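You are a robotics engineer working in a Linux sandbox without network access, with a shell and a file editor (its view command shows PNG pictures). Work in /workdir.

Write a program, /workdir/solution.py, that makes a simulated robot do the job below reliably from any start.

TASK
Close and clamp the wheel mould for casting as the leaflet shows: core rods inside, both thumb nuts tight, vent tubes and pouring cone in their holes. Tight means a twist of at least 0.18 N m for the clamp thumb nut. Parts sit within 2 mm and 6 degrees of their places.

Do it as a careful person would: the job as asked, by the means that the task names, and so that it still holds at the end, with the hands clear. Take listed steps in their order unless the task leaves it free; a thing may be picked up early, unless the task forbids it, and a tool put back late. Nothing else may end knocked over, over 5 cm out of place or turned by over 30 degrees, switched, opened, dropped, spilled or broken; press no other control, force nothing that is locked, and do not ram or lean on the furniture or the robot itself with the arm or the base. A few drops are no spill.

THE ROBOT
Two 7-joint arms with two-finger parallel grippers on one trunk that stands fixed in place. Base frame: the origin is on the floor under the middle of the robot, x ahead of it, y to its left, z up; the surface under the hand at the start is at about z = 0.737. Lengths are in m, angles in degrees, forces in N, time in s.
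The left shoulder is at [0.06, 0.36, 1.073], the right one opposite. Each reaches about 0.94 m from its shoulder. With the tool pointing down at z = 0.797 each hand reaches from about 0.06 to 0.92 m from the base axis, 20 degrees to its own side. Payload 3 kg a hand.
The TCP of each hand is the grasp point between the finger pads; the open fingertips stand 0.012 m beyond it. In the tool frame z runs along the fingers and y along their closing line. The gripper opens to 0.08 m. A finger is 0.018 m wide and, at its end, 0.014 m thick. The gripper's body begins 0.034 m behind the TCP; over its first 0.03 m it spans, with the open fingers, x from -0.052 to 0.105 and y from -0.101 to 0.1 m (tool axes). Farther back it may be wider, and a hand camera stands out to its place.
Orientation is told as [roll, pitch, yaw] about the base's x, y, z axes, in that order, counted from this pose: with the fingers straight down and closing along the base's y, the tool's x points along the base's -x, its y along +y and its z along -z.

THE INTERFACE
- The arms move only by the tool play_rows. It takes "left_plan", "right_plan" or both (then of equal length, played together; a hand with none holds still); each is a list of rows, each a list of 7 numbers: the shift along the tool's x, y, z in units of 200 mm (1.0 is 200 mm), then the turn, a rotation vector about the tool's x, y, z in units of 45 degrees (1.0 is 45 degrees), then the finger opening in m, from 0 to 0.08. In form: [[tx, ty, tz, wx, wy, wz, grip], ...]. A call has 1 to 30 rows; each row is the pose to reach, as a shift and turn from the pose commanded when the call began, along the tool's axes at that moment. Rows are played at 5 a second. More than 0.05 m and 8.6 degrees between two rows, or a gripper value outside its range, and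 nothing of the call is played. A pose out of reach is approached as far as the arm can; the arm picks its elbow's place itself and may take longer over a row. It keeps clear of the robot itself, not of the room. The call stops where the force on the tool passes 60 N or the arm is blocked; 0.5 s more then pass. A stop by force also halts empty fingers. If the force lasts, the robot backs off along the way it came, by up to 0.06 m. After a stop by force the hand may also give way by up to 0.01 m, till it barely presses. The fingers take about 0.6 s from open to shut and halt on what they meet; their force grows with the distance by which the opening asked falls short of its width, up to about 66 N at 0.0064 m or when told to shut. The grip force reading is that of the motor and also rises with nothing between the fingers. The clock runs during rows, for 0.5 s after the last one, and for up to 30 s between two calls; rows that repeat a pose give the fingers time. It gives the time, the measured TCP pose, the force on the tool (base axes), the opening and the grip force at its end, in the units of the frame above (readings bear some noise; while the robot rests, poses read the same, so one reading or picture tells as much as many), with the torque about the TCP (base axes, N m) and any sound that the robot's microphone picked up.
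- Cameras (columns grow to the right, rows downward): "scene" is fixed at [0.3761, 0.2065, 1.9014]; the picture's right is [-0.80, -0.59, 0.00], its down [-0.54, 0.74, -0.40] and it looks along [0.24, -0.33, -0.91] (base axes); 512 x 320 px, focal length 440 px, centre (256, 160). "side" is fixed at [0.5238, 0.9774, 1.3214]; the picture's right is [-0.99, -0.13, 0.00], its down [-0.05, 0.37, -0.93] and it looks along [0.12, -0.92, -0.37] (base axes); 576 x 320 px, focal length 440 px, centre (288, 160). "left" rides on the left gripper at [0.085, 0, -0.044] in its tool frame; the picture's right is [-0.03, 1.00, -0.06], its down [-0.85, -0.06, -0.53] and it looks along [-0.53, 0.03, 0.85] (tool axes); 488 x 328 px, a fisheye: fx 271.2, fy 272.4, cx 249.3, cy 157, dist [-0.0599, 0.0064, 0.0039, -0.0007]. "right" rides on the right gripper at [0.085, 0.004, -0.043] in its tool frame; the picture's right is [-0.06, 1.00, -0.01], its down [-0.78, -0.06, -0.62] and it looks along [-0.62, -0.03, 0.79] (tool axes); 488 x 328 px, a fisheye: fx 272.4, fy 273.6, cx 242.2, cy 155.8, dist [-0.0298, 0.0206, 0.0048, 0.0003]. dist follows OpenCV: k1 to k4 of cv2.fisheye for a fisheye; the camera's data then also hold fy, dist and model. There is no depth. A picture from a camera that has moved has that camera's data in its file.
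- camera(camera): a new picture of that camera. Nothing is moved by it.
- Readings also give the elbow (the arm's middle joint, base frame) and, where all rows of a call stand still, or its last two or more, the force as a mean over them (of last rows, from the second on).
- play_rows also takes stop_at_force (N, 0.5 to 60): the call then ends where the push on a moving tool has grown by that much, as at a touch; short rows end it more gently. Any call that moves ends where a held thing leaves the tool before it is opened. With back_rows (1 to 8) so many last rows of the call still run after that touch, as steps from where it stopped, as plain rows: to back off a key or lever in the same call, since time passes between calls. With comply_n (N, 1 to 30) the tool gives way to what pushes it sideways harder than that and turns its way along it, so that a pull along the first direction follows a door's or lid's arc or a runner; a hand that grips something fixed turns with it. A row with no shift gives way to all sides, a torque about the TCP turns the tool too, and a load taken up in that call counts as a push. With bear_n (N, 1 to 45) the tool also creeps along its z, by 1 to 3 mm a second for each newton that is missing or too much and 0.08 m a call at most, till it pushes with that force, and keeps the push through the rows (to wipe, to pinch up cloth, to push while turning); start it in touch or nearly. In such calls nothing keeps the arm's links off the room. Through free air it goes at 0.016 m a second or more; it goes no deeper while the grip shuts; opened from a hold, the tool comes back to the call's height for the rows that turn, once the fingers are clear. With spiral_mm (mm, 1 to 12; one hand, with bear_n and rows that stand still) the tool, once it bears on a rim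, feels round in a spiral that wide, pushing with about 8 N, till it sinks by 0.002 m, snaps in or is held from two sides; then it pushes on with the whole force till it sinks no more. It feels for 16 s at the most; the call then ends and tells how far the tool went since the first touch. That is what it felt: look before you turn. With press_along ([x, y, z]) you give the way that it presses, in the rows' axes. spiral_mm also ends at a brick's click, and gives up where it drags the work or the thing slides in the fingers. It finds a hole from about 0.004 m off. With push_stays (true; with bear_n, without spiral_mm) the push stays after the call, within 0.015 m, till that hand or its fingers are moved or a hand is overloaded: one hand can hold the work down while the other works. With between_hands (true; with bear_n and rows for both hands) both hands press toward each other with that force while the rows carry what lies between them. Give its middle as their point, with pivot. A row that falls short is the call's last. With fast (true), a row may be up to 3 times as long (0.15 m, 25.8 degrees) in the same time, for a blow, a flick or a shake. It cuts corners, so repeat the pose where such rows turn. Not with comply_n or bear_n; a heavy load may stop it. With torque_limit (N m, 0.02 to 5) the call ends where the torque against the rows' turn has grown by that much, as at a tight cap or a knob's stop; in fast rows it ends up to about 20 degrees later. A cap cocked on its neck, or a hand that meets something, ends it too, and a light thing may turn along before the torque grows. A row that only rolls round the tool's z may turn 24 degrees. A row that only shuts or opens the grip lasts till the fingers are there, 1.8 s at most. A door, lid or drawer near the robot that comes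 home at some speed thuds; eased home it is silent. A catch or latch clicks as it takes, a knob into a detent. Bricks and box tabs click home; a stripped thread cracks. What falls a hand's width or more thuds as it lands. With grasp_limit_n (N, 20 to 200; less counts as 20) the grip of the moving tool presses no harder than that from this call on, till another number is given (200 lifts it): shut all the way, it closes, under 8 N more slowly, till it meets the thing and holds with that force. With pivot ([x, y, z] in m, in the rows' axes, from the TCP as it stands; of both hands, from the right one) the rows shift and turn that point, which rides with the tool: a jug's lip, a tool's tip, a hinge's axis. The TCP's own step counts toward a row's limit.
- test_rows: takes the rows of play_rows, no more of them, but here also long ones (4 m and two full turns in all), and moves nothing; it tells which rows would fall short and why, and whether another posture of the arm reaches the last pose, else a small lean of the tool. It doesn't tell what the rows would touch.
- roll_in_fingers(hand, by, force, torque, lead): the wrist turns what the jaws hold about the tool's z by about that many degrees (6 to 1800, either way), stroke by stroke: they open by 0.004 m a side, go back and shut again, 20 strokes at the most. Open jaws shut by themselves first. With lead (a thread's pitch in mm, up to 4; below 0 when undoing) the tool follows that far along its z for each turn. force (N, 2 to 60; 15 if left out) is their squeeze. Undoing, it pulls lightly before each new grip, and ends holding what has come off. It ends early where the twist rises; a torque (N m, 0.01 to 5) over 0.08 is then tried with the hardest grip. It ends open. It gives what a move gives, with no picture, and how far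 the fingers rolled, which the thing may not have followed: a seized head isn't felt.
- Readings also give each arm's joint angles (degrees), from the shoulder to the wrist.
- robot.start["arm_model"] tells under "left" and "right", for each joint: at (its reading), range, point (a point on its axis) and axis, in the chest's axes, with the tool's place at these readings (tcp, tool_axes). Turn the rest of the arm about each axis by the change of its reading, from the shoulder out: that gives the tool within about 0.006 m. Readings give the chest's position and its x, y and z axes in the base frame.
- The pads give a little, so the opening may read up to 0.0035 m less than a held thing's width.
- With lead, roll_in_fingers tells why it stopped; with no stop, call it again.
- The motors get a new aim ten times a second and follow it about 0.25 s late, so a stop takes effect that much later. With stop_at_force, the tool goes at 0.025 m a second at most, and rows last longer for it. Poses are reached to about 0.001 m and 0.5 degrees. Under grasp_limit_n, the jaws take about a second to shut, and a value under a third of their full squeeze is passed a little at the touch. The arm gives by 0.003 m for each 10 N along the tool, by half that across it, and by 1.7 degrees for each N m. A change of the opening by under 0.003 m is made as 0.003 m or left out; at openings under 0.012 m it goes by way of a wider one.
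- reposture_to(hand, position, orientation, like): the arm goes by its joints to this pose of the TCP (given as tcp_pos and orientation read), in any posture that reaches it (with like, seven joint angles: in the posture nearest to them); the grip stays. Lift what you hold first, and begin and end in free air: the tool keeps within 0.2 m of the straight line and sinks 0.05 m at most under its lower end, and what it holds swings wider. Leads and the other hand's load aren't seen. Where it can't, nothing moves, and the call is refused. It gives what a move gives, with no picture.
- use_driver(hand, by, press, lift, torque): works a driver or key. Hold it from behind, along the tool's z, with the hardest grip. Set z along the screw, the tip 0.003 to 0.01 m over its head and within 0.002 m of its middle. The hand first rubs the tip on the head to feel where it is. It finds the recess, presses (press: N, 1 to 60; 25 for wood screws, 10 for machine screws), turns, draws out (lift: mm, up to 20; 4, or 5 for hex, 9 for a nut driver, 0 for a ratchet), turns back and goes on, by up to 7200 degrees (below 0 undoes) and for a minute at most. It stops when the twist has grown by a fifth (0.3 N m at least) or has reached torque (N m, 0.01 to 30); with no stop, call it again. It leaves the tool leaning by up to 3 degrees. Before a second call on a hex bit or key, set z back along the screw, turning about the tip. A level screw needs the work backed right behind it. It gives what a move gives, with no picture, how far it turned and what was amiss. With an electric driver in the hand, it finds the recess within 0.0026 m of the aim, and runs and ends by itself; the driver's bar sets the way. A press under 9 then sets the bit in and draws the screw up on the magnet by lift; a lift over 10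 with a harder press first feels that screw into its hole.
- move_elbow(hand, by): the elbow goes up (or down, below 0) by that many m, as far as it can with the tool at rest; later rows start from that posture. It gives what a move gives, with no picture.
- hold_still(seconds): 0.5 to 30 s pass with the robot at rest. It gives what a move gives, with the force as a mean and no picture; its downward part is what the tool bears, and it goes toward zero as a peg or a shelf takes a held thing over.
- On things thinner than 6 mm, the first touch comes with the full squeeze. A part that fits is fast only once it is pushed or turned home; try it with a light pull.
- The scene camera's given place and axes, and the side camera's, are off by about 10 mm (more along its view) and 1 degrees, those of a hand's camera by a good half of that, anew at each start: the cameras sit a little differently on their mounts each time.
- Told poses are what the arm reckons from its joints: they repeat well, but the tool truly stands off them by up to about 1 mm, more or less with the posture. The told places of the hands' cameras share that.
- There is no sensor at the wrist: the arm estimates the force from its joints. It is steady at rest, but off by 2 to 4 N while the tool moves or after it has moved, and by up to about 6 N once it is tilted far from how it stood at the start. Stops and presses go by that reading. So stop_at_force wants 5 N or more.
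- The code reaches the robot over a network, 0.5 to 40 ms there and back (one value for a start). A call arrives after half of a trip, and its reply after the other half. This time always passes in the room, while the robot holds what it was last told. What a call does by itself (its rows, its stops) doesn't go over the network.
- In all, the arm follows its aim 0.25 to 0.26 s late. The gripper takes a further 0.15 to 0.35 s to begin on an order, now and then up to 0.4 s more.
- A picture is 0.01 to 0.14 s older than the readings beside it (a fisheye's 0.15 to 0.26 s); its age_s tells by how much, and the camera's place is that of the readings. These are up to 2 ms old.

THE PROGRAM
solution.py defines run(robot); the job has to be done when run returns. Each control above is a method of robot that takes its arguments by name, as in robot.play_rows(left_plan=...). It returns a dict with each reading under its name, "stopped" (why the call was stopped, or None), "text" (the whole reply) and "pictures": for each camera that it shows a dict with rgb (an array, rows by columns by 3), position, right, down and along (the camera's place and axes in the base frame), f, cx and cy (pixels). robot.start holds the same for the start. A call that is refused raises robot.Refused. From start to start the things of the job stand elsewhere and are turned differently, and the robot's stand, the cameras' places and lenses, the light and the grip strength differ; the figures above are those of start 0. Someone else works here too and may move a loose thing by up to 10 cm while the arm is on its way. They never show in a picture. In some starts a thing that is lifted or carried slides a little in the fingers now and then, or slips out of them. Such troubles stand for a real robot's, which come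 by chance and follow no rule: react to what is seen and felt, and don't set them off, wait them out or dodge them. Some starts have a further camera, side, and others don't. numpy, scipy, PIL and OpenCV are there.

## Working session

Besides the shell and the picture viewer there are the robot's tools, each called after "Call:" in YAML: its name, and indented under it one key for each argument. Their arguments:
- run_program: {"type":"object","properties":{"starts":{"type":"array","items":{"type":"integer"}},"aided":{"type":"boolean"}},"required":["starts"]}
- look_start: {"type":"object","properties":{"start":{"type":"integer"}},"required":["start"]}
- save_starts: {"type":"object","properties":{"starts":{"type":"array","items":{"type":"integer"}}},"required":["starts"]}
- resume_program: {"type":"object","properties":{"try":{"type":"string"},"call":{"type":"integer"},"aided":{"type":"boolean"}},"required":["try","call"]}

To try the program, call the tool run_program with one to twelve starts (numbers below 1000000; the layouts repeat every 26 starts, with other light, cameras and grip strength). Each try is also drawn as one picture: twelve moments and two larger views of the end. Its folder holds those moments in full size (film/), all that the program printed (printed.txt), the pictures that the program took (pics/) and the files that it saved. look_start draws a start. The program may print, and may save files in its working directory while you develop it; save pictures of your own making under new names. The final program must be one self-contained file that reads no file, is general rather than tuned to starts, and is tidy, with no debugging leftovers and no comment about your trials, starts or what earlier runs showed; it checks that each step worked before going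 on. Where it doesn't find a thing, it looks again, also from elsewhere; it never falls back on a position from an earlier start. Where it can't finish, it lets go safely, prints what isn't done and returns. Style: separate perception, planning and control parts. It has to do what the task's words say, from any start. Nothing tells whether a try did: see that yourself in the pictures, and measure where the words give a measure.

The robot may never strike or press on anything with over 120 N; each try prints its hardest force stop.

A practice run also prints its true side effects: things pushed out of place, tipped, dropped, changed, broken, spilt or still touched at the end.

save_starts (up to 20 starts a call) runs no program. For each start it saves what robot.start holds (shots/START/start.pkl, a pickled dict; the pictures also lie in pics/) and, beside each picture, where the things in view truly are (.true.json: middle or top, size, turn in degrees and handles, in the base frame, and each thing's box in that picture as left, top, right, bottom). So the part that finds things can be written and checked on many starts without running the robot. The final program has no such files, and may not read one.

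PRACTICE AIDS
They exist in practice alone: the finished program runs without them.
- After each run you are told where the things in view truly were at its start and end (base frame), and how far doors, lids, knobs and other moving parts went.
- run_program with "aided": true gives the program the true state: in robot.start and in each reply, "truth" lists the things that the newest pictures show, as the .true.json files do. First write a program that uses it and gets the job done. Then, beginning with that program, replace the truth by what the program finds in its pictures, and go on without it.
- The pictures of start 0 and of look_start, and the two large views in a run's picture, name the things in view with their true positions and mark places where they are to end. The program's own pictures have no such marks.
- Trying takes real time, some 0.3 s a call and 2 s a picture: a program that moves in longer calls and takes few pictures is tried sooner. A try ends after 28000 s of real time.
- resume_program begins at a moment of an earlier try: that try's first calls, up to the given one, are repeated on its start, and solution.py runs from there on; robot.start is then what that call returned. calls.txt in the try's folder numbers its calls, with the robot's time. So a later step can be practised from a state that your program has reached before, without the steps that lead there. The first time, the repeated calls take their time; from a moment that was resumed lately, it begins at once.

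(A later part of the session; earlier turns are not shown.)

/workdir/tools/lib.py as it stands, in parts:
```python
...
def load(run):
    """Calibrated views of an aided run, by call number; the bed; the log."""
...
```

```bash
cd /workdir && grep -v guess runs/028_start214/notes.txt | sed -n '40,62p;100,122p' | cut -c1-210; echo; grep -v guess runs/028_start220/notes.txt | sed -n '78,118p' | cut -c1-210
```

```text
[151 t=279]   gripped e-0.3,0.0,-0.6,y-0.1 51.7 53.6 19.0 [ 0.7  0.9 -0.4]
[154 t=284]   in hand 0.89 [ 0.03  0.01 -0.08] [-0.12 -0.07  0.02] e0.1,0.2,-0.5,y-0.4 51.7 mould 0.98
[162 t=297]    peck 0 [0. 0.] [ 0.45 -0.14] depth 14.7
[163 t=301]     down [-0.77 -0.08  0.14] [ 0.2  1.4 -2.6]
[167 t=307]   result 0.92 [-0.26  0.02  0.02] 0.3 e0.1,-0.4,-0.8,y-0.6
[167 t=307] ===== pressure plate pressure plate fit left 4.8 [ -0.  -0. -84.] [ -0.  -0. -87.]
[171 t=311]   mould 0.93 clam e-0.3,0.3,-1.2,y-0.6 pink e-0.6,-0.5,-1.0,y-0.6 blue e0.1,-0.3,-1.2,y-0.5
[175 t=316]   located 0.99 e0.0,-0.4,-1.1,y-0.1 [-0.05  0.35 -0.25]
[178 t=321]   hover 0.92 e0.1,-0.4,-1.2,y-0.1
[180 t=324]   reached 0.0 [-1.5  1.5  0.6]
[183 t=327]   gripped e0.1,-0.4,-1.1,y-0.1 47.3 47.7 39.2 [-1.5  1.   0.4]
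[186 t=332]   in hand 0.83 [-0.09  0.25 -0.15] [ 0.04  0.07 -0.02] e0.0,-0.0,-0.6,y-0.2 47.3 mould 0.0
[191 t=340]    peck 0 [0. 0.] [0.21 0.11] depth 14.4
[192 t=344]     down [ 0.4  -0.3  -0.67] [0.8 2.7 0.4]
[196 t=349]   result 0.94 [ 0.01 -0.22 -0.2 ] 0.2 e-0.1,-0.0,-0.9,y0.4
[196 t=349] ===== thumb nut thumb nut fit right 0.9 [ 0. -0. 19.] [-0. -0. 53.]
[201 t=363]   mould 0.87 clam e0.1,0.5,-2.1,y-0.4 pink e-0.2,0.6,-1.9,y-0.6 blue e0.4,-0.1,-2.2,y-0.6 pres e0.4,0.4,-1.1,y0.4
[205 t=369]   located 0.96 e-0.4,-0.5,-0.9 [-0.26  0.03 -0.5 ]
[208 t=375]   hover 0.98 e-0.5,-0.3,-1.0
[211 t=380]   reached 0.0 [-0.8 -0.4  0.8]
[214 t=382]   gripped e-0.6,0.7,-0.8 24.7 25.6 39.3 [-0.9 -0.5  0.8]
[217 t=389]   in hand 0.93 [ 0.05 -0.46 -0.  ] [-0.01 -0.    0.  ] e-0.1,0.2,-0.8 24.3 mould 0.92
[219 t=392]    peck 0 [0. 0.] [-0.16  0.1 ] depth 1.0
[353 t=654]     stroke 180 True -0.04 [ 0.  -0.4  0.8] [0.811, 0.825]
[357 t=663]     stroke 180 True 0.0 [-2.5 -0.3  1.4] [0.81, 0.824]
[361 t=672]     stroke 180 True -0.16 [-0.8 -3.2  2.5] [0.81, 0.824]
[365 t=679]     stroke 114 True -0.06 [-0.2 -0.3 -0.3] [0.809, 0.823]
[370 t=686]   result 0.96 [ 0.08  0.15 -0.2 ] 0.3 e-0.9,0.1,-0.3
[374 t=690]   mould 0.96 clam e-0.6,0.2,-1.4,y0.3 pink e-0.9,-0.2,-1.4,y0.1 blue e-0.3,0.7,-0.6,y0.3 pres e-0.3,0.7,-1.1,y0.1
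[374 t=690]   nut over plate 0.94 5.12 e-0.8,-0.2,0.2 [0.809, 0.823]
[377 t=698]   reached 0.0 [-0.6  1.1  2. ]
[381 t=705]     stroke 180 True -0.02 [-1.1  2.8  0.2] [0.809, 0.823]
[385 t=713]     stroke 180 True -0.18 [-0.7 -3.7  0.3] [0.808, 0.822]
   [389] ! play_rows stopped in row 9 (right hand): the torque grew by the amount asked; 
[389 t=722]     stroke 180 False 0.02 [0.5 0.  0.4] [0.808, 0.822]
[396 t=733]   mould 0.97 clam e-0.9,-0.0,-1.5,y-0.4 pink e-0.2,-0.2,-1.6,y0.2 blue e-0.5,0.7,-0.8,y-0.5 pres e-0.6,1.6,-1.2,y0.3
[396 t=733]   nut over plate 0.91 3.76 e-0.9,-0.4,-0.4 [0.808, 0.822]
[399 t=740]   reached 0.0 [-1.7  0.8 -0.1]
[403 t=747]     stroke 180 True -0.03 [ 0.5 -2.6  1.3] [0.807, 0.821]
[407 t=755]     stroke 180 True -0.09 [-1.3 -0.7  0.5] [0.807, 0.821]
[411 t=764]     stroke 180 True 0.01 [-0.3 -0.9 -0.9] [0.806, 0.82]
[415 t=774]     stroke 180 True 0.12 [ 1.8 -1.2 -0.3] [0.806, 0.82]
[419 t=782]     stroke 180 True 0.0 [-1.6 -0.2 -0.1] [0.805, 0.819]
[423 t=792]     stroke 180 True -0.21 [ 0.3  1.  -0.1] [0.805, 0.819]
   [427] ! play_rows stopped in row 3 (right hand): the torque grew by the amount asked; 
[427 t=799]     stroke 57 False -0.01 [ 1.2 -0.5  1.6] [0.805, 0.819]

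[268 t=497]     stroke 180 True -0.03 [ 1.2  0.4 -0.9] [0.8, 0.814]
[272 t=504]     stroke 0 True -0.05 [-0.2  0.   0.2] [0.8, 0.814]
[279 t=514]   mould 0.86 clam e-0.3,0.1,0.4,y0.3 pink e0.3,-0.7,0.5,y0.3 blue e0.1,-0.8,0.3,y0.4 pres e0.5,-0.5,0.7,y0.3
[279 t=514]   nut over plate 0.9 0.63 e0.2,0.2,1.3 [0.8, 0.814]
[279 t=514] ===== thumb nut thumb nut aside left 3.2 [ -3.  -6. -29.] [ -6.  -4. -53.]
[283 t=523]   located 0.98 e0.2,-0.8,0.3 [0.12 0.83 0.09]
[286 t=529]   hover 0.94 e0.1,-0.8,0.4
[289 t=533]   reached 0.0 [1.5 0.6 0.1]
[292 t=536]   gripped e0.2,-0.8,0.4 24.1 25.6 35.9 [1.3 0.5 0.4]
[295 t=541]   in hand 0.97 [ 0.1   0.42 -0.  ] [ 0.02 -0.   -0.  ] e0.1,-1.2,0.6 24.1 mould 0.39
[297 t=545]     down [ 1.13 -0.6   0.51] [0.8 1.7 1.2]
[299 t=549] ===== thumb nut thumb nut fit left 1.0 [  0.  -0. -53.] [  0.   0. -51.]
[303 t=555]   mould 0.92 clam e0.1,-0.2,0.3,y0.3 pink e0.8,-0.7,0.3,y0.5 blue e0.3,-0.4,0.2,y0.4 pres e0.8,-0.4,0.6,y0.4
[307 t=561]   located 0.98 e0.3,-0.8,0.4 [-1.45  0.18  0.14]
[310 t=566]   hover 0.98 e0.4,-0.8,0.5
[313 t=571]   reached 0.0 [ 1.   1.7 -0.3]
[316 t=574]   gripped e0.5,-0.8,0.4 24.1 25.6 36.6 [ 0.9  1.6 -0.2]
[319 t=579]   in hand 0.96 [-0.24  0.52 -0.  ] [ 0. -0.  0.] e-0.1,-0.5,0.7 24.1 mould 0.91
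[322 t=584]    peck 0 [0. 0.] [-0.05 -0.25] depth 1.0
[323 t=586]     down [-0.21  0.3  -0.89] [ 0.7  2.5 -0.8]
[324 t=588]     stroke 116 True -0.01 [ 1.4  1.4 -0.7] [0.805, 0.819]
[328 t=597]     stroke 180 True -0.04 [ 1.7  0.8 -1.3] [0.805, 0.818]
[332 t=606]     stroke 180 True -0.08 [ 0.1  1.5 -0.2] [0.804, 0.818]
[336 t=615]     stroke 180 True -0.01 [-0.4  2.5  4. ] [0.804, 0.817]
[340 t=622]     stroke 64 True -0.09 [-0.3  2.8  1.1] [0.803, 0.817]
[345 t=629]   result 0.87 [ 0.29 -0.38 -0.45] 0.1 e0.8,-1.1,0.6
[350 t=641]   mould 0.92 clam e0.0,-1.6,-0.2,y0.1 pink e0.7,-1.7,-0.2,y0.3 blue e0.2,-1.2,-0.3,y0.1 pres e0.7,-0.9,0.1,y0.1
[350 t=641]   nut over plate 0.79 3.87 e0.6,-1.7,1.0 [0.803, 0.817]
[353 t=649]   reached 0.0 [0.5 1.8 1.3]
[357 t=655]     stroke 180 True -0.26 [0.8 2.8 0. ] [0.803, 0.817]
[361 t=664]     stroke 180 True -0.01 [ 1.6  1.  -0.3] [0.802, 0.816]
[365 t=672]     stroke 180 True -0.24 [ 1.   4.5 -1. ] [0.802, 0.816]
[369 t=680]     stroke 180 True -0.11 [ 1.  -1.5 -0.6] [0.801, 0.815]
[373 t=689]     stroke 180 True -0.04 [-0.2  0.6  2. ] [0.801, 0.815]
[377 t=698]     stroke 180 True 0.1 [2.3 0.9 2.4] [0.801, 0.814]
   [381] ! play_rows stopped in row 5 (right hand): the torque grew by the amount asked; 
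[381 t=707]     stroke 96 False 0.13 [0.4 1.4 1.9] [0.8, 0.814]
[388 t=715] SETBACK the mould is not where it was
[406 t=756] survey 5 5 cone e-0.2,-2.1,0.7 tube e0.1,-1.3,-0.2 tube e0.6,-1.6,-0.2
[410 t=772]   mould 0.71 clam e-0.0,-1.3,0.2,y-0.2 pink e-0.3,-1.2,0.1,y-0.1 blue e0.1,-0.7,-0.0,y0.6 pres e0.2,-1.3,0.3,y-0.4
[410 t=772]   nut over plate 0.91 0.77 e0.3,-1.6,1.0 [0.8, 0.814]
```

```bash
cd /workdir && cat > tools/joints.py <<'EOF'
import pickle,sys,glob,numpy as np
a,_,b=sys.argv[1].partition('_'); L=pickle.load(open(glob.glob(f'/workdir/runs/{int(a):03d}_start{b or "*"}')[0]+'/log.pkl','rb')); s=sys.argv[2]
for i in eval(sys.argv[3]):
    n,k,r=L[i]
    if s+'_plan' in k or n=='start' or k.get('hand')==s: print(i,r[s+'_tcp_pos'],np.round(r[s+'_orientation']).tolist(),np.round(r[s+'_joint angles']).astype(int).tolist(),np.round(r[s+'_elbow'],2).tolist())
EOF
python3 tools/joints.py 28_231 right '[0,30,60,100,190,260,300,350,380,400,410,*range(414,432)]'; echo; python3 tools/joints.py 28_230 right '[0,*range(296,364,2),*range(297,364,2)]' | sort -n | awk 'NR%2'; grep -v 'guess\|leant' runs/028_start230/notes.txt | sed -n '88,150p' | cut -c1-200
```

```text
0 [0.511, -0.2523, 1.0242] [0.0, 0.0, 0.0] [7, -11, 7, 138, 2, 53, 12] [0.08, -0.35, 1.4]
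190 [0.6832, -0.0344, 0.8267] [0.0, -0.0, 84.0] [0, 51, 34, 88, -33, 52, -39] [0.35, -0.31, 1.22]
260 [0.6888, 0.0286, 0.8232] [0.0, 0.0, 45.0] [4, 61, 40, 75, -41, 59, 6] [0.36, -0.28, 1.17]
350 [0.6716, -0.099, 0.8135] [-0.0, -0.0, 153.0] [-23, 60, 56, 96, -58, 58, -99] [0.36, -0.41, 1.19]
380 [0.6723, -0.0988, 0.8114] [0.0, 0.0, -27.0] [-5, 46, 32, 98, -33, 45, 69] [0.34, -0.34, 1.24]
400 [0.6725, -0.0992, 0.8084] [0.0, 0.0, -27.0] [-6, 47, 33, 98, -34, 45, 70] [0.34, -0.34, 1.24]
410 [0.6723, -0.0983, 0.8083] [-0.0, -0.0, 153.0] [-24, 62, 57, 95, -61, 59, -98] [0.36, -0.42, 1.18]
414 [0.6721, -0.0987, 0.8079] [0.0, -0.0, 66.0] [-17, 55, 48, 96, -50, 52, -14] [0.36, -0.39, 1.21]
415 [0.6722, -0.0986, 0.8324] [0.0, -0.0, 66.0] [-18, 53, 49, 97, -48, 54, -15] [0.35, -0.39, 1.22]
416 [0.6717, -0.0985, 0.8625] [0.0, -0.0, 63.0] [-19, 50, 51, 98, -45, 56, -14] [0.34, -0.39, 1.24]
418 [0.6721, -0.0989, 0.8323] [0.0, -0.0, 63.0] [-18, 52, 48, 97, -47, 53, -14] [0.35, -0.39, 1.22]
420 [0.4676, -0.476, 0.9609] [0.0, -0.0, 8.0] [-135, 24, 118, 148, -29, 46, -2] [0.05, -0.48, 1.38]
421 [0.4529, -0.5047, 0.9707] [-0.0, 0.0, 4.0] [-140, 27, 118, 148, -32, 50, -1] [0.02, -0.48, 1.37]
431 [0.638, -0.1076, 0.916] [0.0, -0.0, -6.0] [-117, -32, 137, 108, 28, 51, 11] [0.21, -0.19, 1.31]

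0 [0.4941, -0.2709, 0.9883] [0.0, 0.0, 0.0] [6, -11, 5, 145, 1, 47, 10] [0.08, -0.35, 1.4]
312 [0.7544, -0.1615, 0.9156] [-0.0, 0.0, 80.0] [-16, 50, 45, 81, -38, 64, -46] [0.34, -0.38, 1.23]
316 [0.5613, -0.3409, 0.9154] [-0.0, -0.0, -10.0] [-44, 9, 46, 136, -11, 38, 20] [0.18, -0.39, 1.38]
328 [0.5935, -0.1515, 0.9149] [-0.0, 0.0, -10.0] [-26, 24, 49, 121, -26, 46, 49] [0.25, -0.38, 1.34]
332 [0.6884, -0.3613, 0.9164] [0.0, 0.0, 80.0] [-50, 40, 57, 107, -41, 56, -55] [0.27, -0.5, 1.29]
336 [0.4378, -0.5286, 0.9802] [-0.0, -0.0, -0.0] [-64, -20, 41, 150, 18, 47, -37] [0.09, -0.29, 1.39]
348 [0.754, -0.1613, 0.9155] [0.0, 0.0, 80.0] [-22, 57, 57, 80, -49, 70, -41] [0.35, -0.41, 1.21]
352 [0.5609, -0.3407, 0.9156] [0.0, 0.0, -10.0] [-66, 16, 67, 136, -23, 40, 29] [0.18, -0.44, 1.37]
355 [0.4511, -0.5103, 0.9729] [-0.0, -0.0, -1.0] [-138, 30, 116, 148, -35, 51, 6] [0.02, -0.5, 1.37]
[300 t=550] SETBACK there is no room to take the thumb nut
[317 t=588] survey 6 6  nut e222.7,-123.1,-30.6 cone e-0.2,0.9,1.0 tube e-0.4,0.6,-0.6 tube e-0.3,0.3,-0.7
[317 t=588] SETBACK there is no room to take the thumb nut
[335 t=656] survey 6 6  nut e-35.5,-69.0,-43.3 cone e-0.3,0.8,0.9 tube e-0.4,0.4,-0.6 tube e-0.2,0.3,-0.7
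[335 t=656] SETBACK there is no room to take the thumb nut
[353 t=725] survey 6 6  nut e225.2,-123.3,-23.5 cone e-0.3,0.7,1.1 tube e-0.4,0.3,-0.7 tube e-0.4,0.5,-0.6
[353 t=725] SETBACK there is no room to take the thumb nut
[354 t=758] SETBACK the right arm was stopped on its way
[355 t=759] SETBACK the right arm was stopped on its way
[372 t=796] survey 6 6  nut e-0.0,0.7,0.2 cone e-0.2,0.2,0.6 tube e-0.3,0.5,-0.6 tube e-0.3,0.1,-0.7
[372 t=796] ===== thumb nut thumb nut fit right 0.9 [-0.  0.  8.] [ 0.  0. 32.]
[376 t=826]   mould 0.94 clam e-0.5,-0.2,-0.1,y0.1 pink e-0.0,-0.3,0.5,y0.5 blue e0.2,0.1,0.2,y0.4 pres e0.1,0.7,-0.4,y0.1
[380 t=832]   located 0.98 e0.4,0.4,-0.5 [ 0.39 -0.27 -0.77]
[383 t=836]   hover 0.98 e0.5,0.4,-0.8
[385 t=839]   reached 0.0 [-1.8  1.4  0.7]
[388 t=841]   gripped e0.5,-0.6,-0.8 22.9 23.9 29.7 [-1.9  1.3  0.5]
[391 t=847]   in hand 0.97 [0.07 0.64 0.  ] [ 0. -0. -0.] e0.2,1.0,-0.8 22.9 mould 0.94
[394 t=852]    peck 0 [0. 0.] [ 0.14 -0.15] depth 0.9
[395 t=854]     down [ 0.1   0.34 -1.33] [-1.1  1.6  1. ]
[396 t=855]     stroke 61 True 0.0 [-1.1  1.6  0.7] [0.795, 0.808]
[400 t=865]     stroke 180 True -0.06 [-1.8  1.7  0.6] [0.794, 0.807]
[404 t=872]     stroke 180 True -0.1 [-1.4  1.3  0.1] [0.794, 0.807]
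[408 t=880]     stroke 180 True -0.05 [-2.2  0.3  0.3] [0.793, 0.806]
[412 t=888]     stroke 119 True 0.09 [-2.8  0.6  0.5] [0.793, 0.806]
[417 t=894]   result 0.98 [0.09 0.18 0.51] 0.1 e-0.5,-0.0,-0.3
[421 t=899]   mould 0.88 clam e0.1,-0.4,-0.5,y-0.0 pink e-0.4,0.1,-0.0,y0.4 blue e-0.2,0.5,-0.4,y0.2 pres e-0.3,-0.2,-1.0,y-0.1
[421 t=899]   nut over plate 0.88 3.34 e-0.4,-0.5,-0.1 [0.793, 0.806]
[424 t=905]   reached 0.0 [-1.8  2.   0.6]
[428 t=912]     stroke 180 True -0.02 [-1.7  1.5  0.5] [0.793, 0.806]
[432 t=919]     stroke 180 True -0.08 [-2.4 -1.  -1.2] [0.792, 0.805]
[436 t=929]     stroke 180 True 0.01 [-2.4  1.1  0.4] [0.792, 0.805]
[440 t=937]     stroke 180 True 0.2 [-0.6  1.5 -0.1] [0.791, 0.804]
[444 t=945]     stroke 180 True 0.02 [-1.5  0.1  0.4] [0.791, 0.804]
[448 t=952]     stroke 85 True 0.1 [-1.  -0.9  0.8] [0.79, 0.803]
[455 t=960]   mould 0.95 clam e-0.1,-0.5,-0.5,y-0.3 pink e-0.6,0.2,-0.1,y-0.0 blue e-0.4,0.6,-0.5,y-0.1 pres e0.6,-0.0,-1.0,y-0.4
[455 t=960]   nut over plate 0.97 0.99 e0.0,-0.6,0.5 [0.79, 0.803]
[460 t=973]   mould 0.87 clam e-0.2,0.8,-0.9,y-0.3 pink e-1.0,0.3,-0.8,y0.1 blue e-1.2,0.8,-1.1,y-0.3 pres e0.1,0.3,-1.3,y-0.2
[463 t=979]   reached 0.0 [-1.3  0.6  2.1]
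[465 t=981] ===== tighten right e-0.4,-0.5,-0.2 43.8
[468 t=989]   reached 0.0 [-1.8  1.6  0.3]
[473 t=994]     tight [0.03] [ 0.02 -0.15 -0.14] 29.6 20.0 [0.79, 0.803] -100.0
[479 t=1000]     tight [-0.03 -0.03] [-0.1  -0.01 -0.01] 30.2 -40.0 [0.79, 0.803] -100.0
[485 t=1006]     tight [ 0.   -0.11] [-0.04 -0.11 -0.14] 30.2 -101.0 [0.79, 0.803] -100.0
[491 t=1012]     tight [-0.05  0.  ] [-0.01  0.03 -0.07] 29.7 -161.0 [0.79, 0.803] -101.0
[497 t=1020]     tight [-0.07  0.13] [0.01 0.07 0.02] 29.9 146.0 [0.79, 0.803] -101.0
[503 t=1026]     tight [ 0.08 -0.11] [0.19 0.16 0.21] 30.0 97.0 [0.79, 0.803] -101.0
[509 t=1033]     tight [ 0.04 -0.03] [0.06 0.15 0.08] 29.3 60.0 [0.789, 0.803] -101.0
[515 t=1039]     tight [0.11 0.09] [0.16 0.22 0.02] 29.8 27.0 [0.789, 0.802] -101.0
[521 t=1045]     tight [-0.13  0.02] [0.2  0.08 0.23] 29.6 24.0 [0.789, 0.802] -101.0
[527 t=1052]     tight [ 0.06 -0.15] [ 0.34  0.15 -0.06] 30.1 24.0 [0.789, 0.802] -101.0
[533 t=1058]     tight [-0.11 -0.03] [0.13 0.05 0.09] 30.0 24.0 [0.789, 0.802] -101.0
[539 t=1064]     tight [-0.03 -0.1 ] [0.1  0.09 0.03] 29.8 24.0 [0.789, 0.802] -101.0
[545 t=1070]     tight [-0.01 -0.09] [0.33 0.22 0.21] 29.8 24.0 [0.789, 0.802] -101.0
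[551 t=1077]     tight [ 0.01 -0.12] [0.42 0.05 0.03] 29.9 24.0 [0.789, 0.802] -101.0
[557 t=1083]     tight [-0.12 -0.01] [0.23 0.22 0.02] 30.2 24.0 [0.789, 0.802] -101.0
[568 t=1108]   mould 0.85 clam e-0.3,0.2,-0.7,y0.2 pink e0.0,0.7,-0.4,y0.6,t1/0 blue e-0.2,1.2,-0.8,y-0.7,t1/0 pres e-0.1,1.3,0.1,y-0.6,t1/0
[571 t=1114]   reached 0.0 [-2.9  0.8  0.5]
[573 t=1116] ===== tighten left e0.1,1.1,-0.4 44.2
[576 t=1125]   reached 0.0 [-0.5  0.4 -0.7]
[581 t=1130]     tight [0.] [ 0.02 -0.04 -0.03] 29.7 -13.0 [0.791, 0.804] -101.0
[587 t=1136]     tight [-0.01  0.01] [-0.14  0.05  0.03] 30.0 -73.0 [0.791, 0.804] -101.0
[593 t=1142]     tight [-0.03 -0.05] [ 0.07 -0.03  0.03] 30.5 -133.0 [0.791, 0.804] -101.0
[599 t=1148]     tight [-0.05 -0.02] [0.01 0.11 0.12] 29.8 169.0 [0.79, 0.803] -101.0
```

```bash
cd /workdir && cat build.sh && wc -l src/*.py dev/wrap.py && cat dev/wrap.py && cat src/50_arm.py
```

```text
#!/bin/sh
# build.sh [dev files]  |  build.sh final
cd /workdir
if [ "$1" = final ]; then cat src/*.py | grep -v '^ *note(' > solution.py; else cat src/*.py "$@" dev/wrap.py > solution.py; fi
python3 -c "import ast;ast.parse(open('/workdir/solution.py').read())" && wc -l solution.py
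  287 src/10_shapes.py
  301 src/20_fit.py
  255 src/30_find.py
   45 src/35_scene.py
  238 src/40_plan.py
  116 src/50_arm.py
  292 src/55_hand.py
  258 src/60_job.py
   53 dev/wrap.py
 1845 total


import pickle as _pk, time as _tm, traceback as _tb
np.set_printoptions(precision=2, suppress=True, linewidth=250)
_NOTES = open('notes.txt', 'w')
class Tap:
    """Development only: records every call."""
    def __init__(s, robot):
        if len(robot.start['pictures']) < 3:
            for c in ('left', 'right', 'scene'):
                r = robot.camera(camera=c); robot.start['pictures'].update(r['pictures'])
            robot.start['truth'] = r.get('truth'); robot.start.update({k: v for k, v in robot.hold_still(seconds=0.5).items() if k.startswith(('left_', 'right_', 'chest', 'clock'))})
        s.r = robot; s.start = robot.start; s.Refused = robot.Refused; s.log = [('start', {}, robot.start)]; s.truth = robot.start.get('truth'); s.truths = [s.truth]
    def __getattr__(s, n):
        def f(**kw):
            r = getattr(s.r, n)(**kw); s.log.append((n, kw, r))
            if r.get('truth'):
                s.truth = r['truth']
                if n == 'camera': s.truths.append(s.truth)
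            odd = [l for l in r['text'].split('\n') if not l.startswith(('left_', 'right_', 'chest', 'clock', 'taken', 'stops so far', 'hardest', 'left joints', 'right joints'))]
            if odd and ('as much as was asked' not in odd[0] or len(odd) > 1): print(f'   [{len(s.log) - 1}] ! {n}', ' | '.join(odd).replace('the commanded pose is now the measured one', '').replace('(the readings are from after the stop)', '')[:330], file=_NOTES, flush=True)
            return r
        return f
_SH = {'clamp bed': BED, 'pink mould half': PINK_HALF, 'blue mould half': BLUE_HALF, 'pressure plate': PLATE, 'clamp thumb nut': NUT, 'pouring cone': CONE, 'brass core rod': ROD, 'vent tube': TUBE}
def true_of(part):
    c = [t for t in TAP.truth or [] if _SH.get(t['name']) is part.shape]
    return min(c, key=lambda t: np.linalg.norm(t['centre'] - part.middle), default=dict(centre=part.middle, yaw=0, tilt=0, foot_top_z=[0, 0], none=1))
def err(part):
    t = true_of(part)
    if 'none' in t: return '@%.1f,%.1f,%.1f' % tuple(part.origin / MM)
    d = (part.middle - t['centre']) / MM
    return 'e%.1f,%.1f,%.1f' % (d[0], d[1], (part.skin()[:, 2].min() - t['foot_top_z'][0]) / MM) + ('' if part.shape.round else ',y%.1f' % wrapped(bearing(part.pose[:3, 0]) - t['yaw'], 180)) + (f",t{t['tilt']}/{tilt_of(part.pose):.0f}" if t['tilt'] else '')
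def note(*a):
    print(f"[{len(TAP.log) - 1} t={[r['clock'] for _, _, r in TAP.log if 'clock' in r][-1]:.0f}]", *[' '.join(map(str, x)) if isinstance(x, tuple) else round(x, 3) if isinstance(x, float) else x for x in a], file=_NOTES, flush=True)
_run = run
def run(robot):
    global TAP
    TAP = Tap(robot); t = _tm.process_time()
    try:
        _run(TAP)
    except Exception:
        print(_tb.format_exc()); raise
    finally:
        if type(robot).__name__ != 'Replay':
            for n, k, r in TAP.log:
                if n == 'camera': r['pictures'][k['camera']]['rgb'] = None
            _pk.dump(TAP.log, open('log.pkl', 'wb'))
        print('cpu', round(_tm.process_time() - t))
_fw = Job.find_work
def _find_work(job):
    _fw(job); s = max(job.hands, key=lambda s: np.abs(job.hands[s].offset).sum())
    _pk.dump(({k: h.mount.pose for k, h in job.hands.items()}, job.hands[s].offset, job.scene.bed.pose, job.scene.bed.size, s), open('calib.pkl', 'wb'))
Job.find_work = _find_work


# ======================================================================================================
# Control: moving an arm, and what a hand does with a part
# ======================================================================================================

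class Arm:
    """One arm with its gripper and camera. Rows count from the aim, the pose that was last commanded."""

    ROW_SHIFT, ROW_TURN, ROWS_A_CALL = 0.035, 7.5, 30

    def __init__(self, robot, side, readings):
        self.robot, self.side, self.readings = robot, side, readings
        self.reach = Reach(robot.start, side)
        self.offset = np.zeros(3)
        self.aim, self.opening = self.pose, 0.08
        self.told_mounts = [inverse(self.pose) @ told_pose(robot.start["pictures"][side])]
        self.mount = Mount(self.told_mounts[0])

    def reading(self, name):
        return np.array(self.readings[f"{self.side}_{name}"], float)

    @property
    def pose(self):
        axes = Rotation.from_euler("xyz", self.reading("orientation"), degrees=True).as_matrix() @ FINGERS_DOWN
        return frame(axes, self.reading("tcp_pos") + self.offset)

    @property
    def gap(self):
        return float(self.reading("finger_gap"))

    def call(self, control, **arguments):
        reply = getattr(self.robot, control)(**arguments)
        self.readings.update({name: value for name, value in reply.items() if name.startswith(("left_", "right_"))})
        return reply

    def play(self, poses, **options):
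        """Play poses as the rows of one call. Tells whether they were played to the end."""
        steps = [inverse(self.aim) @ pose for pose in poses]
        rows = [[*(step[:3, 3] / 0.2), *(rotation_vector(step[:3, :3]) / 45), self.opening] for step in steps]
        reply = self.call("play_rows", **{f"{self.side}_plan": np.array(rows).tolist()}, **options)
        astray = np.linalg.norm((self.pose - poses[-1])[:3, 3]) > 0.008
        done = not (reply["stopped"] or astray or "out of reach" in reply["text"])
        self.aim = poses[-1] if done and "bear_n" not in options else self.pose
        return done

    def path(self, stations, stride):
        """Poses from the aim through the stations, turning the way that the wrist can follow."""
        poses, here = [], self.aim
        for there in stations:
            first, last = self.reach.angles(here), self.reach.angles(there)
            way = there[:3, 3] - here[:3, 3]
            turn = np.linalg.norm((last - first)[:2]) + abs(last[2] - first[2])
            count = int(max(np.linalg.norm(way) / stride, turn / self.ROW_TURN)) + 1
            for share in np.linspace(0, 1, count + 1)[1:]:
                poses.append(frame(Reach.axes(first + share * (last - first)), here[:3, 3] + share * way))
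            here = there
        return poses

    def move(self, *stations, stride=ROW_SHIFT, rest=0, **options):
        """Go through the stations. Tells whether the arm got there without being stopped."""
        poses = self.path(stations, stride) + [stations[-1]] * rest
        return all(self.play(poses[first:first + self.ROWS_A_CALL], **options)
                   for first in range(0, len(poses), self.ROWS_A_CALL))

    def travel(self, goal, level):
        """Go up to a level, across, and down to a goal."""
        level = max(level, min(goal[2, 3], self.aim[2, 3]))
        stations = [at_height(pose, max(level, pose[2, 3])) for pose in (self.aim, goal)]
        if not self.move(*stations, goal, rest=4):
            raise Setback(f"the {self.side} arm was stopped on its way")

    def settle(self, goal, point, off, askew):
        """Trim the aim till the tool is less than `off` and `askew` from a goal, judged at a point of its load.

        The motors pass over very small steps, so each trim goes by way of a little detour upward. As each
        landing scatters, later trims are smaller.
        """
        for attempt in range(7):
            mend = goal @ inverse(self.pose)
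            turn, shift = rotation_vector(mend[:3, :3]), (transform(mend, point) - point) * [1, 1, attempt == 0]
            turning = np.linalg.norm(turn * [0.4, 0.4, 1]) > askew
            if np.linalg.norm(shift * [1, 1, 0.15]) < off * (1 + 0.15 * attempt) and not turning:
                break
            gain = 1.0 if np.linalg.norm(shift) > 1.2 * MM else 0.7 / (1 + 0.3 * attempt)
            aim = shifted(turned(self.aim, gain * turn * turning, point), gain * shift)
            detour = shifted(turned(aim, 3 * UP * turning, point), 6 * MM * UP)
            self.play([detour, detour, shifted(aim, 3 * MM * UP), aim, aim])

    def advance(self, shift, force=7.0, stride=1.3 * MM):
        """Go straight on by a shift, or till something is touched. Tells how much of the way is left."""
        goal, way = shifted(self.aim, shift), unit(shift)
        if self.move(goal, stride=stride, stop_at_force=force):
            return 0.0
        left = (goal - self.aim)[:3, 3] @ way
        self.aim = shifted(goal, -left * way)
        return left

    def rise(self, height, stride=0.01):
        """Go straight up into free air, where the measured pose shows where the aim is."""
        self.move(shifted(self.aim, height * UP), stride=stride, rest=2)
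        miss = inverse(self.aim) @ self.pose
        if np.linalg.norm(miss[:3, 3]) > 1.5 * MM or np.linalg.norm(rotation_vector(miss[:3, :3])) > 0.9:
            self.aim = self.pose

    def set_opening(self, opening, **options):
        self.opening = float(np.clip(opening, 0, 0.08))
        self.play([self.aim] * 3, **options)

    def look(self):
        """A picture of the hand's camera. The tool's and the camera's readings are averaged, as both are noisy."""
        picture = self.robot.camera(camera=self.side)["pictures"][self.side]
        camera = shifted(told_pose(picture), self.offset)
        self.told_mounts.append(inverse(self.pose) @ camera)
        tool = camera @ inverse(np.mean(self.told_mounts, axis=0))
        return View(picture, self.mount, shifted(tool, (self.pose[:3, 3] - tool[:3, 3]) / 2), self.gap)
```

```bash
cd /workdir && cat src/55_hand.py
```

```text
class Search:
    """Where a hole may lie against where it was seen. A camera judges less well along x, the way it looks."""

    def __init__(self):
        self.places = grid(np.eye(4), 3 * MM, 3 * MM, 0.1 * MM)
        self.chance = (1 + ((self.places / [0.9 * MM, 0.55 * MM, 1]) ** 2).sum(2)) ** -3

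    def best(self):
        return self.places.reshape(-1, 3)[cv2.GaussianBlur(self.chance, (0, 0), 2.2).argmax()]

    def missed(self, place):
        distance = np.linalg.norm((self.places - place)[..., :2], axis=2)
        self.chance *= 1 - 0.75 * np.exp(-(distance / (0.38 * MM)) ** 4)


def least_rise(idle, loaded):
    """How far the latest torque readings surely lie over the idle ones, given their noise."""
    return max(np.mean(loaded[-count:]) - np.mean(idle) - 0.1 * np.sqrt(1 / count + 1 / len(idle))
               for count in range(1, min(len(loaded), 12) + 1))


class Hand(Arm):
    """An arm that knows the scene and handles its parts. The load is told in the tool's frame."""

    THREAD_LEAD = 1.0 * MM / 360
    PECKS = 24
    CALIBRATION = ((30, 0, 160, 0, 0), (40, 0, 95, 0, 0), (60, 0, 105, 0, 25), (0, 0, 100, 0, -20),
                   (0, -20, 95, -30, 0), (0, 30, 95, 90, 0), (-20, 10, 95, 155, 0))

    def __init__(self, robot, side, readings, scene):
        super().__init__(robot, side, readings)
        self.scene, self.load, self.grip = scene, None, None

    def call(self, control, **arguments):
        reply = super().call(control, **arguments)
        if self.load and not self.opening and ("left the tool" in reply["text"] or not self.holds()):
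            load, self.load = self.load, None
            raise Setback(f"the {load.shape.name} slipped out of the fingers")
        return reply

    def holds(self):
        return -4 * MM < self.gap - self.grip.width < 1.5 * MM and self.gap > 1.5 * MM

    def level(self, *tools):
        """The height at which the hand and its load pass over everything."""
        points = np.vstack([HAND_CORNERS, 0.014 * UP] + ([self.load.skin()] if self.load else []))
        return self.scene.top() + 0.012 - min((points @ tool[2, :3]).min() for tool in tools)

    def over(self, tool):
        return self.reach.nearest(at_height(tool, max(tool[2, 3], self.level(tool))))

    def go(self, tool):
        self.travel(tool, self.level(self.aim, tool))

    def view_from(self, tool):
        self.go(self.over(tool))
        return self.look()

    def park(self):
        place = np.array([0.44, 0.53 * self.reach.outward, self.scene.floor + 0.24])
        if np.linalg.norm(place - self.aim[:3, 3]) > 0.04:
            self.go(tool_pose(place, 0))

    def calibrate(self, bed, size_doubt):
        """Look at the bed from many sides, to learn how the camera sits."""
        views, inward, self.mount.pose = [], -self.reach.outward, self.told_mounts[0]
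        for ahead, aside, height, yaw, lean in self.CALIBRATION:
            place = bed.origin + np.array([ahead, aside * inward, height]) * MM
            views.append(self.view_from(tool_pose(place, yaw * inward, lean)))
            calibrate(bed, views, 30, (8, 6, 4, 3, 2, 2), size_doubt)
        share = calibrate(bed, views, 0, (2, 2, 2), size_doubt)
        note(self.side, 'calibrated', round(share, 2), bed.origin / MM, bed.size / MM, err(bed))
        if share < 0.5:
            raise Setback(f"the {self.side} camera does not show the bed clearly")

    def measure_mould(self, tool):
        """Find the mould anew, as it slides easily, from over the pose in which the hand will work on it."""
        scene, views = self.scene, []
        for height, span in ((0.03, 14), (0.0, 0)):
            views.append(self.view_from(shifted(self.over(tool), height * UP)))
            share = fit(scene.mould, views, scene.things(), spread(5, 0.4, 0.02, 4), span, (8, 5, 3, 2, 2))
        if share < 0.4:
            raise Setback("the mould is not where it was")
        for part in scene.mould:
            if not part.shape.round:
                fit([part], views, scene.things(), spread(0.3, 0.1, 0.02, 0.3), 0, (2, 2))
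        note('  mould', round(share, 2), *[(p.shape.name[:4], err(p)) for p in scene.mould if not p.shape.round])
        return views

    def locate(self, part, grip):
        """Look at a loose part from two places, side by side over it."""
        tool, start = self.over(part.pose @ grip.hold), part.pose
        views = [self.view_from(shifted(tool, aside * tool[:3, 1])) for aside in (0.045, -0.045)]
        share = fit([part], views, self.scene.things(), doubt_of(part, 3), 8)
        note('  located', round(share, 2), err(part), (part.origin - start[:3, 3]) / MM)
        if share < 0.4 or np.linalg.norm(part.origin - start[:3, 3]) > 0.012:
            raise Setback(f"the {part.shape.name} is not where it was")
        return views

    def close_on(self, part, force):
        self.set_opening(0, grasp_limit_n=force)
        if not self.holds():
            raise Mishap(f"the fingers missed the {part.shape.name}")

    def reach_in(self, tool, way_out, beyond=0.0):
        """Go straight in to a pose. Going `beyond` it sets the fingertips on what a part lies on."""
        length = (self.aim - tool)[:3, 3] @ way_out
        left = self.advance(-(length + beyond) * way_out, stride=(2 if beyond else 4) * MM)
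        note('  reached', round(left / MM, 1), self.reading('contact_force'))
        if left > (beyond + 2.5 * MM if beyond else MM):
            raise Mishap(f"the {self.side} hand touched something on its way in")
        self.move(self.aim)

    def grasp(self, part, grip):
        """Close the fingers on a part, looking at it again and again on the way there."""
        views, things, self.grip = self.locate(part, grip), self.scene.things(), grip
        way_out = part.pose[:3, :3] @ grip.way_out
        clear = (((part.skin() - (part.pose @ grip.hold)[:3, 3]) @ way_out).max() + 0.022) * way_out
        self.set_opening(grip.opening)
        self.go(shifted(part.pose @ grip.hold, clear))
        views.append(self.look())
        fit([part], views, things, doubt_of(part, 1), 0, (3, 2, 2))
        note('  hover', round(support([part], views[-1:], things), 2), err(part))
        if support([part], views[-1:], things) < 0.3:
            raise Setback(f"the {part.shape.name} is not where it was")
        tool = part.pose @ grip.hold
        self.settle(shifted(tool, clear), tool[:3, 3] + clear, 0.4 * MM, 0.4)
        self.reach_in(tool, way_out, 4 * MM * is_side_grip(grip))
        fit([part], views + [self.look()], things, doubt_of(part, 1), 0, (2, 2))
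        self.close_on(part, 20 if part.shape in RUBBER else 40)
        note('  gripped', err(part), round(self.gap / MM, 1), round(grip.width / MM, 1), self.reading('gripper_force'), self.reading('contact_force'))
        self.load = part.at(inverse(self.pose) @ part.pose)
        if part.shape in RUBBER:
            self.load.squash = min(self.gap / grip.width, 1.0)

    def take(self, move):
        """Grip a loose part and lift it."""
        move.part.pose = move.start
        self.grasp(move.part, move.grip)
        self.scene.loose.remove(move.part)
        self.rise(0.02, 4 * MM)

    def present(self):
        """Hold the load upright from the side, midway between the arms. Tells the part and the hand's body."""
        place, inward = (0.56, 0, self.scene.floor), -90 * self.reach.outward
        self.go(self.over(tool_pose(place, inward)))
        self.go(self.over(upright(place, inward) @ inverse(self.load.pose)))
        body = Shape("hand", HAND_BODY + finger_blocks(self.gap))
        return self.load.at(self.pose @ self.load.pose), Part(body, self.pose, MM)

    def take_over(self, giver, grip):
        """Take from above what the other hand holds from the side."""
        part, body = giver.present()
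        part.pose = part.pose @ upright((0, 0, 0), TAKER_YAW * giver.reach.outward)
        part.held = True
        self.scene.fixtures.append(body)
        try:
            self.grasp(part, grip)
        except Setback:
            self.let_go()
            self.park()
            raise
        finally:
            self.scene.fixtures.remove(body)
        giver.let_go(-0.08 * giver.aim[:3, 2])
        giver.park()

    def drag(self, move):
        """Slide a part along under the shut fingers."""
        move.part.pose = move.start
        self.locate(move.part, move.grip)
        self.grip = move.grip
        self.set_opening(0)
        self.go(shifted(move.part.pose @ move.grip.hold, 0.008 * UP))
        if not self.advance(-0.014 * UP):
            raise Mishap(f"the fingers missed the {move.part.shape.name}")
        bearing_down = shifted(self.aim, -2.5 * MM * UP)
        self.move(bearing_down, rest=2)
        note('  drag', self.reading('contact_force'))
        self.advance((move.goal - move.start)[:3, 3], 20.0, 3 * MM)
        note('  dragged', self.reading('contact_force'))
        self.let_go()

    def check_load(self):
        """See how the load lies in the fingers. Tells the view."""
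        load, view, things = self.load, self.look(), self.scene.things()
        part = fit_held(load.at(view.tool @ load.pose), view, things)
        note('  in hand', round(support([part], [view], things), 2), (inverse(load.pose) @ inverse(view.tool) @ part.pose)[:3, 3] / MM, rotation_vector((inverse(load.pose) @ inverse(view.tool) @ part.pose)[:3, :3]), err(part), round(self.gap / MM, 1), 'mould', round(support(self.scene.mould, [view], things + [part]), 2))
        load.pose = inverse(view.tool) @ part.pose
        return view

    def press(self, seat):
        """Lower the load toward its seat till it goes no farther. Tells how far over the seat it stands."""
        height = np.inf
        for force in (7.0, 10.0, 10.0, 10.0):
            self.advance(((seat @ inverse(self.load.pose) - self.aim)[2, 3] - 0.01) * UP, force)
            before, height = height, (self.pose @ self.load.pose - seat)[2, 3]
            note('    down', (self.pose @ self.load.pose - seat)[:3, 3] / MM, self.reading('contact_force'))
            if before - height < 0.7 * MM or height < 0.7 * MM or self.load.shape is NUT:
                break
        return height

    def insert(self, seat, depth):
        """Put the load into a seat that it enters `depth` higher, by lifting it and trying beside each miss."""
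        scene, search, load = self.scene, Search(), self.load
        clear = (depth + (4 if load.shape.round else 3) * MM) * UP
        self.go(shifted(seat @ inverse(load.pose), clear + 0.012 * UP))
        for _ in range(self.PECKS):
            view = self.check_load()
            if evidence(scene.mould, [view], [*scene.things(), load.at(view.tool @ load.pose)]) < -25:
                raise Setback("the mould is not where it was")
            tool = seat @ inverse(load.pose)
            axes = rotation(self.reach.angles(tool)[2] * UP)
            above = shifted(tool, clear + axes @ search.best())
            self.move(shifted(above, 5 * MM * UP), above, stride=4 * MM, rest=1)
            self.settle(above, seat[:3, 3] + clear, 0.2 * MM, 0.6 if load.shape.round else 0.15)
            note('   peck', _, search.best()[:2] / MM, ((self.pose @ self.load.pose - seat)[:3, 3] @ axes)[:2] / MM, 'depth', round(depth / MM, 1))
            start = self.pose
            if self.press(seat) < (4.5 if load.shape.round else 2.2) * MM:
                return
            for pose in (start, self.pose):
                search.missed((pose @ load.pose - seat)[:3, 3] @ axes)
            self.move(at_height(self.aim, max(above[2, 3], self.aim[2, 3] + 3 * MM)), stride=4 * MM, rest=3)
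        raise Setback(f"the {load.shape.name} would not go in")

    def let_go(self, back=None):
        """Open the fingers, draw back if that is asked, and lift the hand. Tells where the load was left."""
        load, self.load = self.load, None
        part = load and Part(load.shape, self.pose @ load.pose, load.size)
        if self.grip:
            self.set_opening(self.grip.opening)
        if back is not None:
            self.move(shifted(self.aim, back), stride=0.01)
        self.rise(max(self.level(self.aim) - self.aim[2, 3], 0.005))
        self.opening, self.grip = 0.08, None
        return part

    def set_down(self, spot):
        """Put the load down on the mat, in the pose of a spot."""
        spot = shifted(spot, (self.scene.floor - self.load.at(spot).skin()[:, 2].min()) * UP)
        self.go(shifted(spot @ inverse(self.load.pose), 0.015 * UP))
        if not is_side_grip(self.grip):
            self.check_load()
        self.move(shifted(spot @ inverse(self.load.pose), 0.008 * UP), rest=1)
        self.press(spot)
        self.scene.loose.append(self.let_go())

    def roll(self, by, lead=0.0, **options):
        """Turn the tool clockwise about its own axis, sinking by `lead` for each degree."""
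        turns = np.linspace(0, by, int(abs(by) / 22) + 2)[1:]
        return self.play([self.aim @ upright(lead * turn * UP, turn) for turn in turns], **options)

    def screw(self, nut, turn):
        """Turn a free-running nut that lies between the fingers, stroke by stroke. The fingers end open."""
        while turn > 0:
            if self.opening:
                self.roll(self.reach.wrist_turn(self.aim) - 90)
                self.close_on(nut, 30)
            stroke = np.clip(self.reach.wrist_turn(self.aim) + 90, 0, turn)
            free = self.roll(stroke, self.THREAD_LEAD, torque_limit=0.4)
            note('    stroke', round(stroke), free, self.reading('wrist_torque')[2], self.reading('contact_force'), true_of(nut)['foot_top_z'])
            self.set_opening(self.grip.opening)
            turn = turn - stroke if free else 0

    def straddle(self, part, grip):
        """Bring the open fingers round a part of the mould."""
        self.grip = grip
        self.set_opening(grip.opening)
        self.go(shifted(part.pose @ grip.hold, 0.025 * UP))
        self.reach_in(part.pose @ grip.hold, UP)

    def tighten(self, nut, twist):
        """Turn a nut in short strokes till it surely resists with a twist, and then a little more."""
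        idle, loaded, tight = [], [], 0
        for _ in range(24):
            idle.append(self.reading("wrist_torque")[2])
            self.close_on(nut, 200)
            turn, firm = 0, False
            while turn < 60 and not firm:
                self.roll(20, self.THREAD_LEAD / 2)
                loaded.append(self.reading("wrist_torque")[2])
                turn, firm = turn + 20, loaded[-1] - np.mean(idle) > 2.5 * twist
            note('    tight', np.array(idle[-2:]), np.array(loaded[-turn // 20:]), self.reading('gripper_force'), true_of(nut)['yaw'], true_of(nut)['foot_top_z'], true_of(self.scene.bed)['yaw'])
            self.set_opening(self.grip.opening)
            idle.append(self.reading("wrist_torque")[2])
            tight += least_rise(idle, loaded) > twist
            if tight >= (1 if firm else 3):
                return
            self.roll(-turn)
        raise Setback("a thumb nut does not get tight")
```

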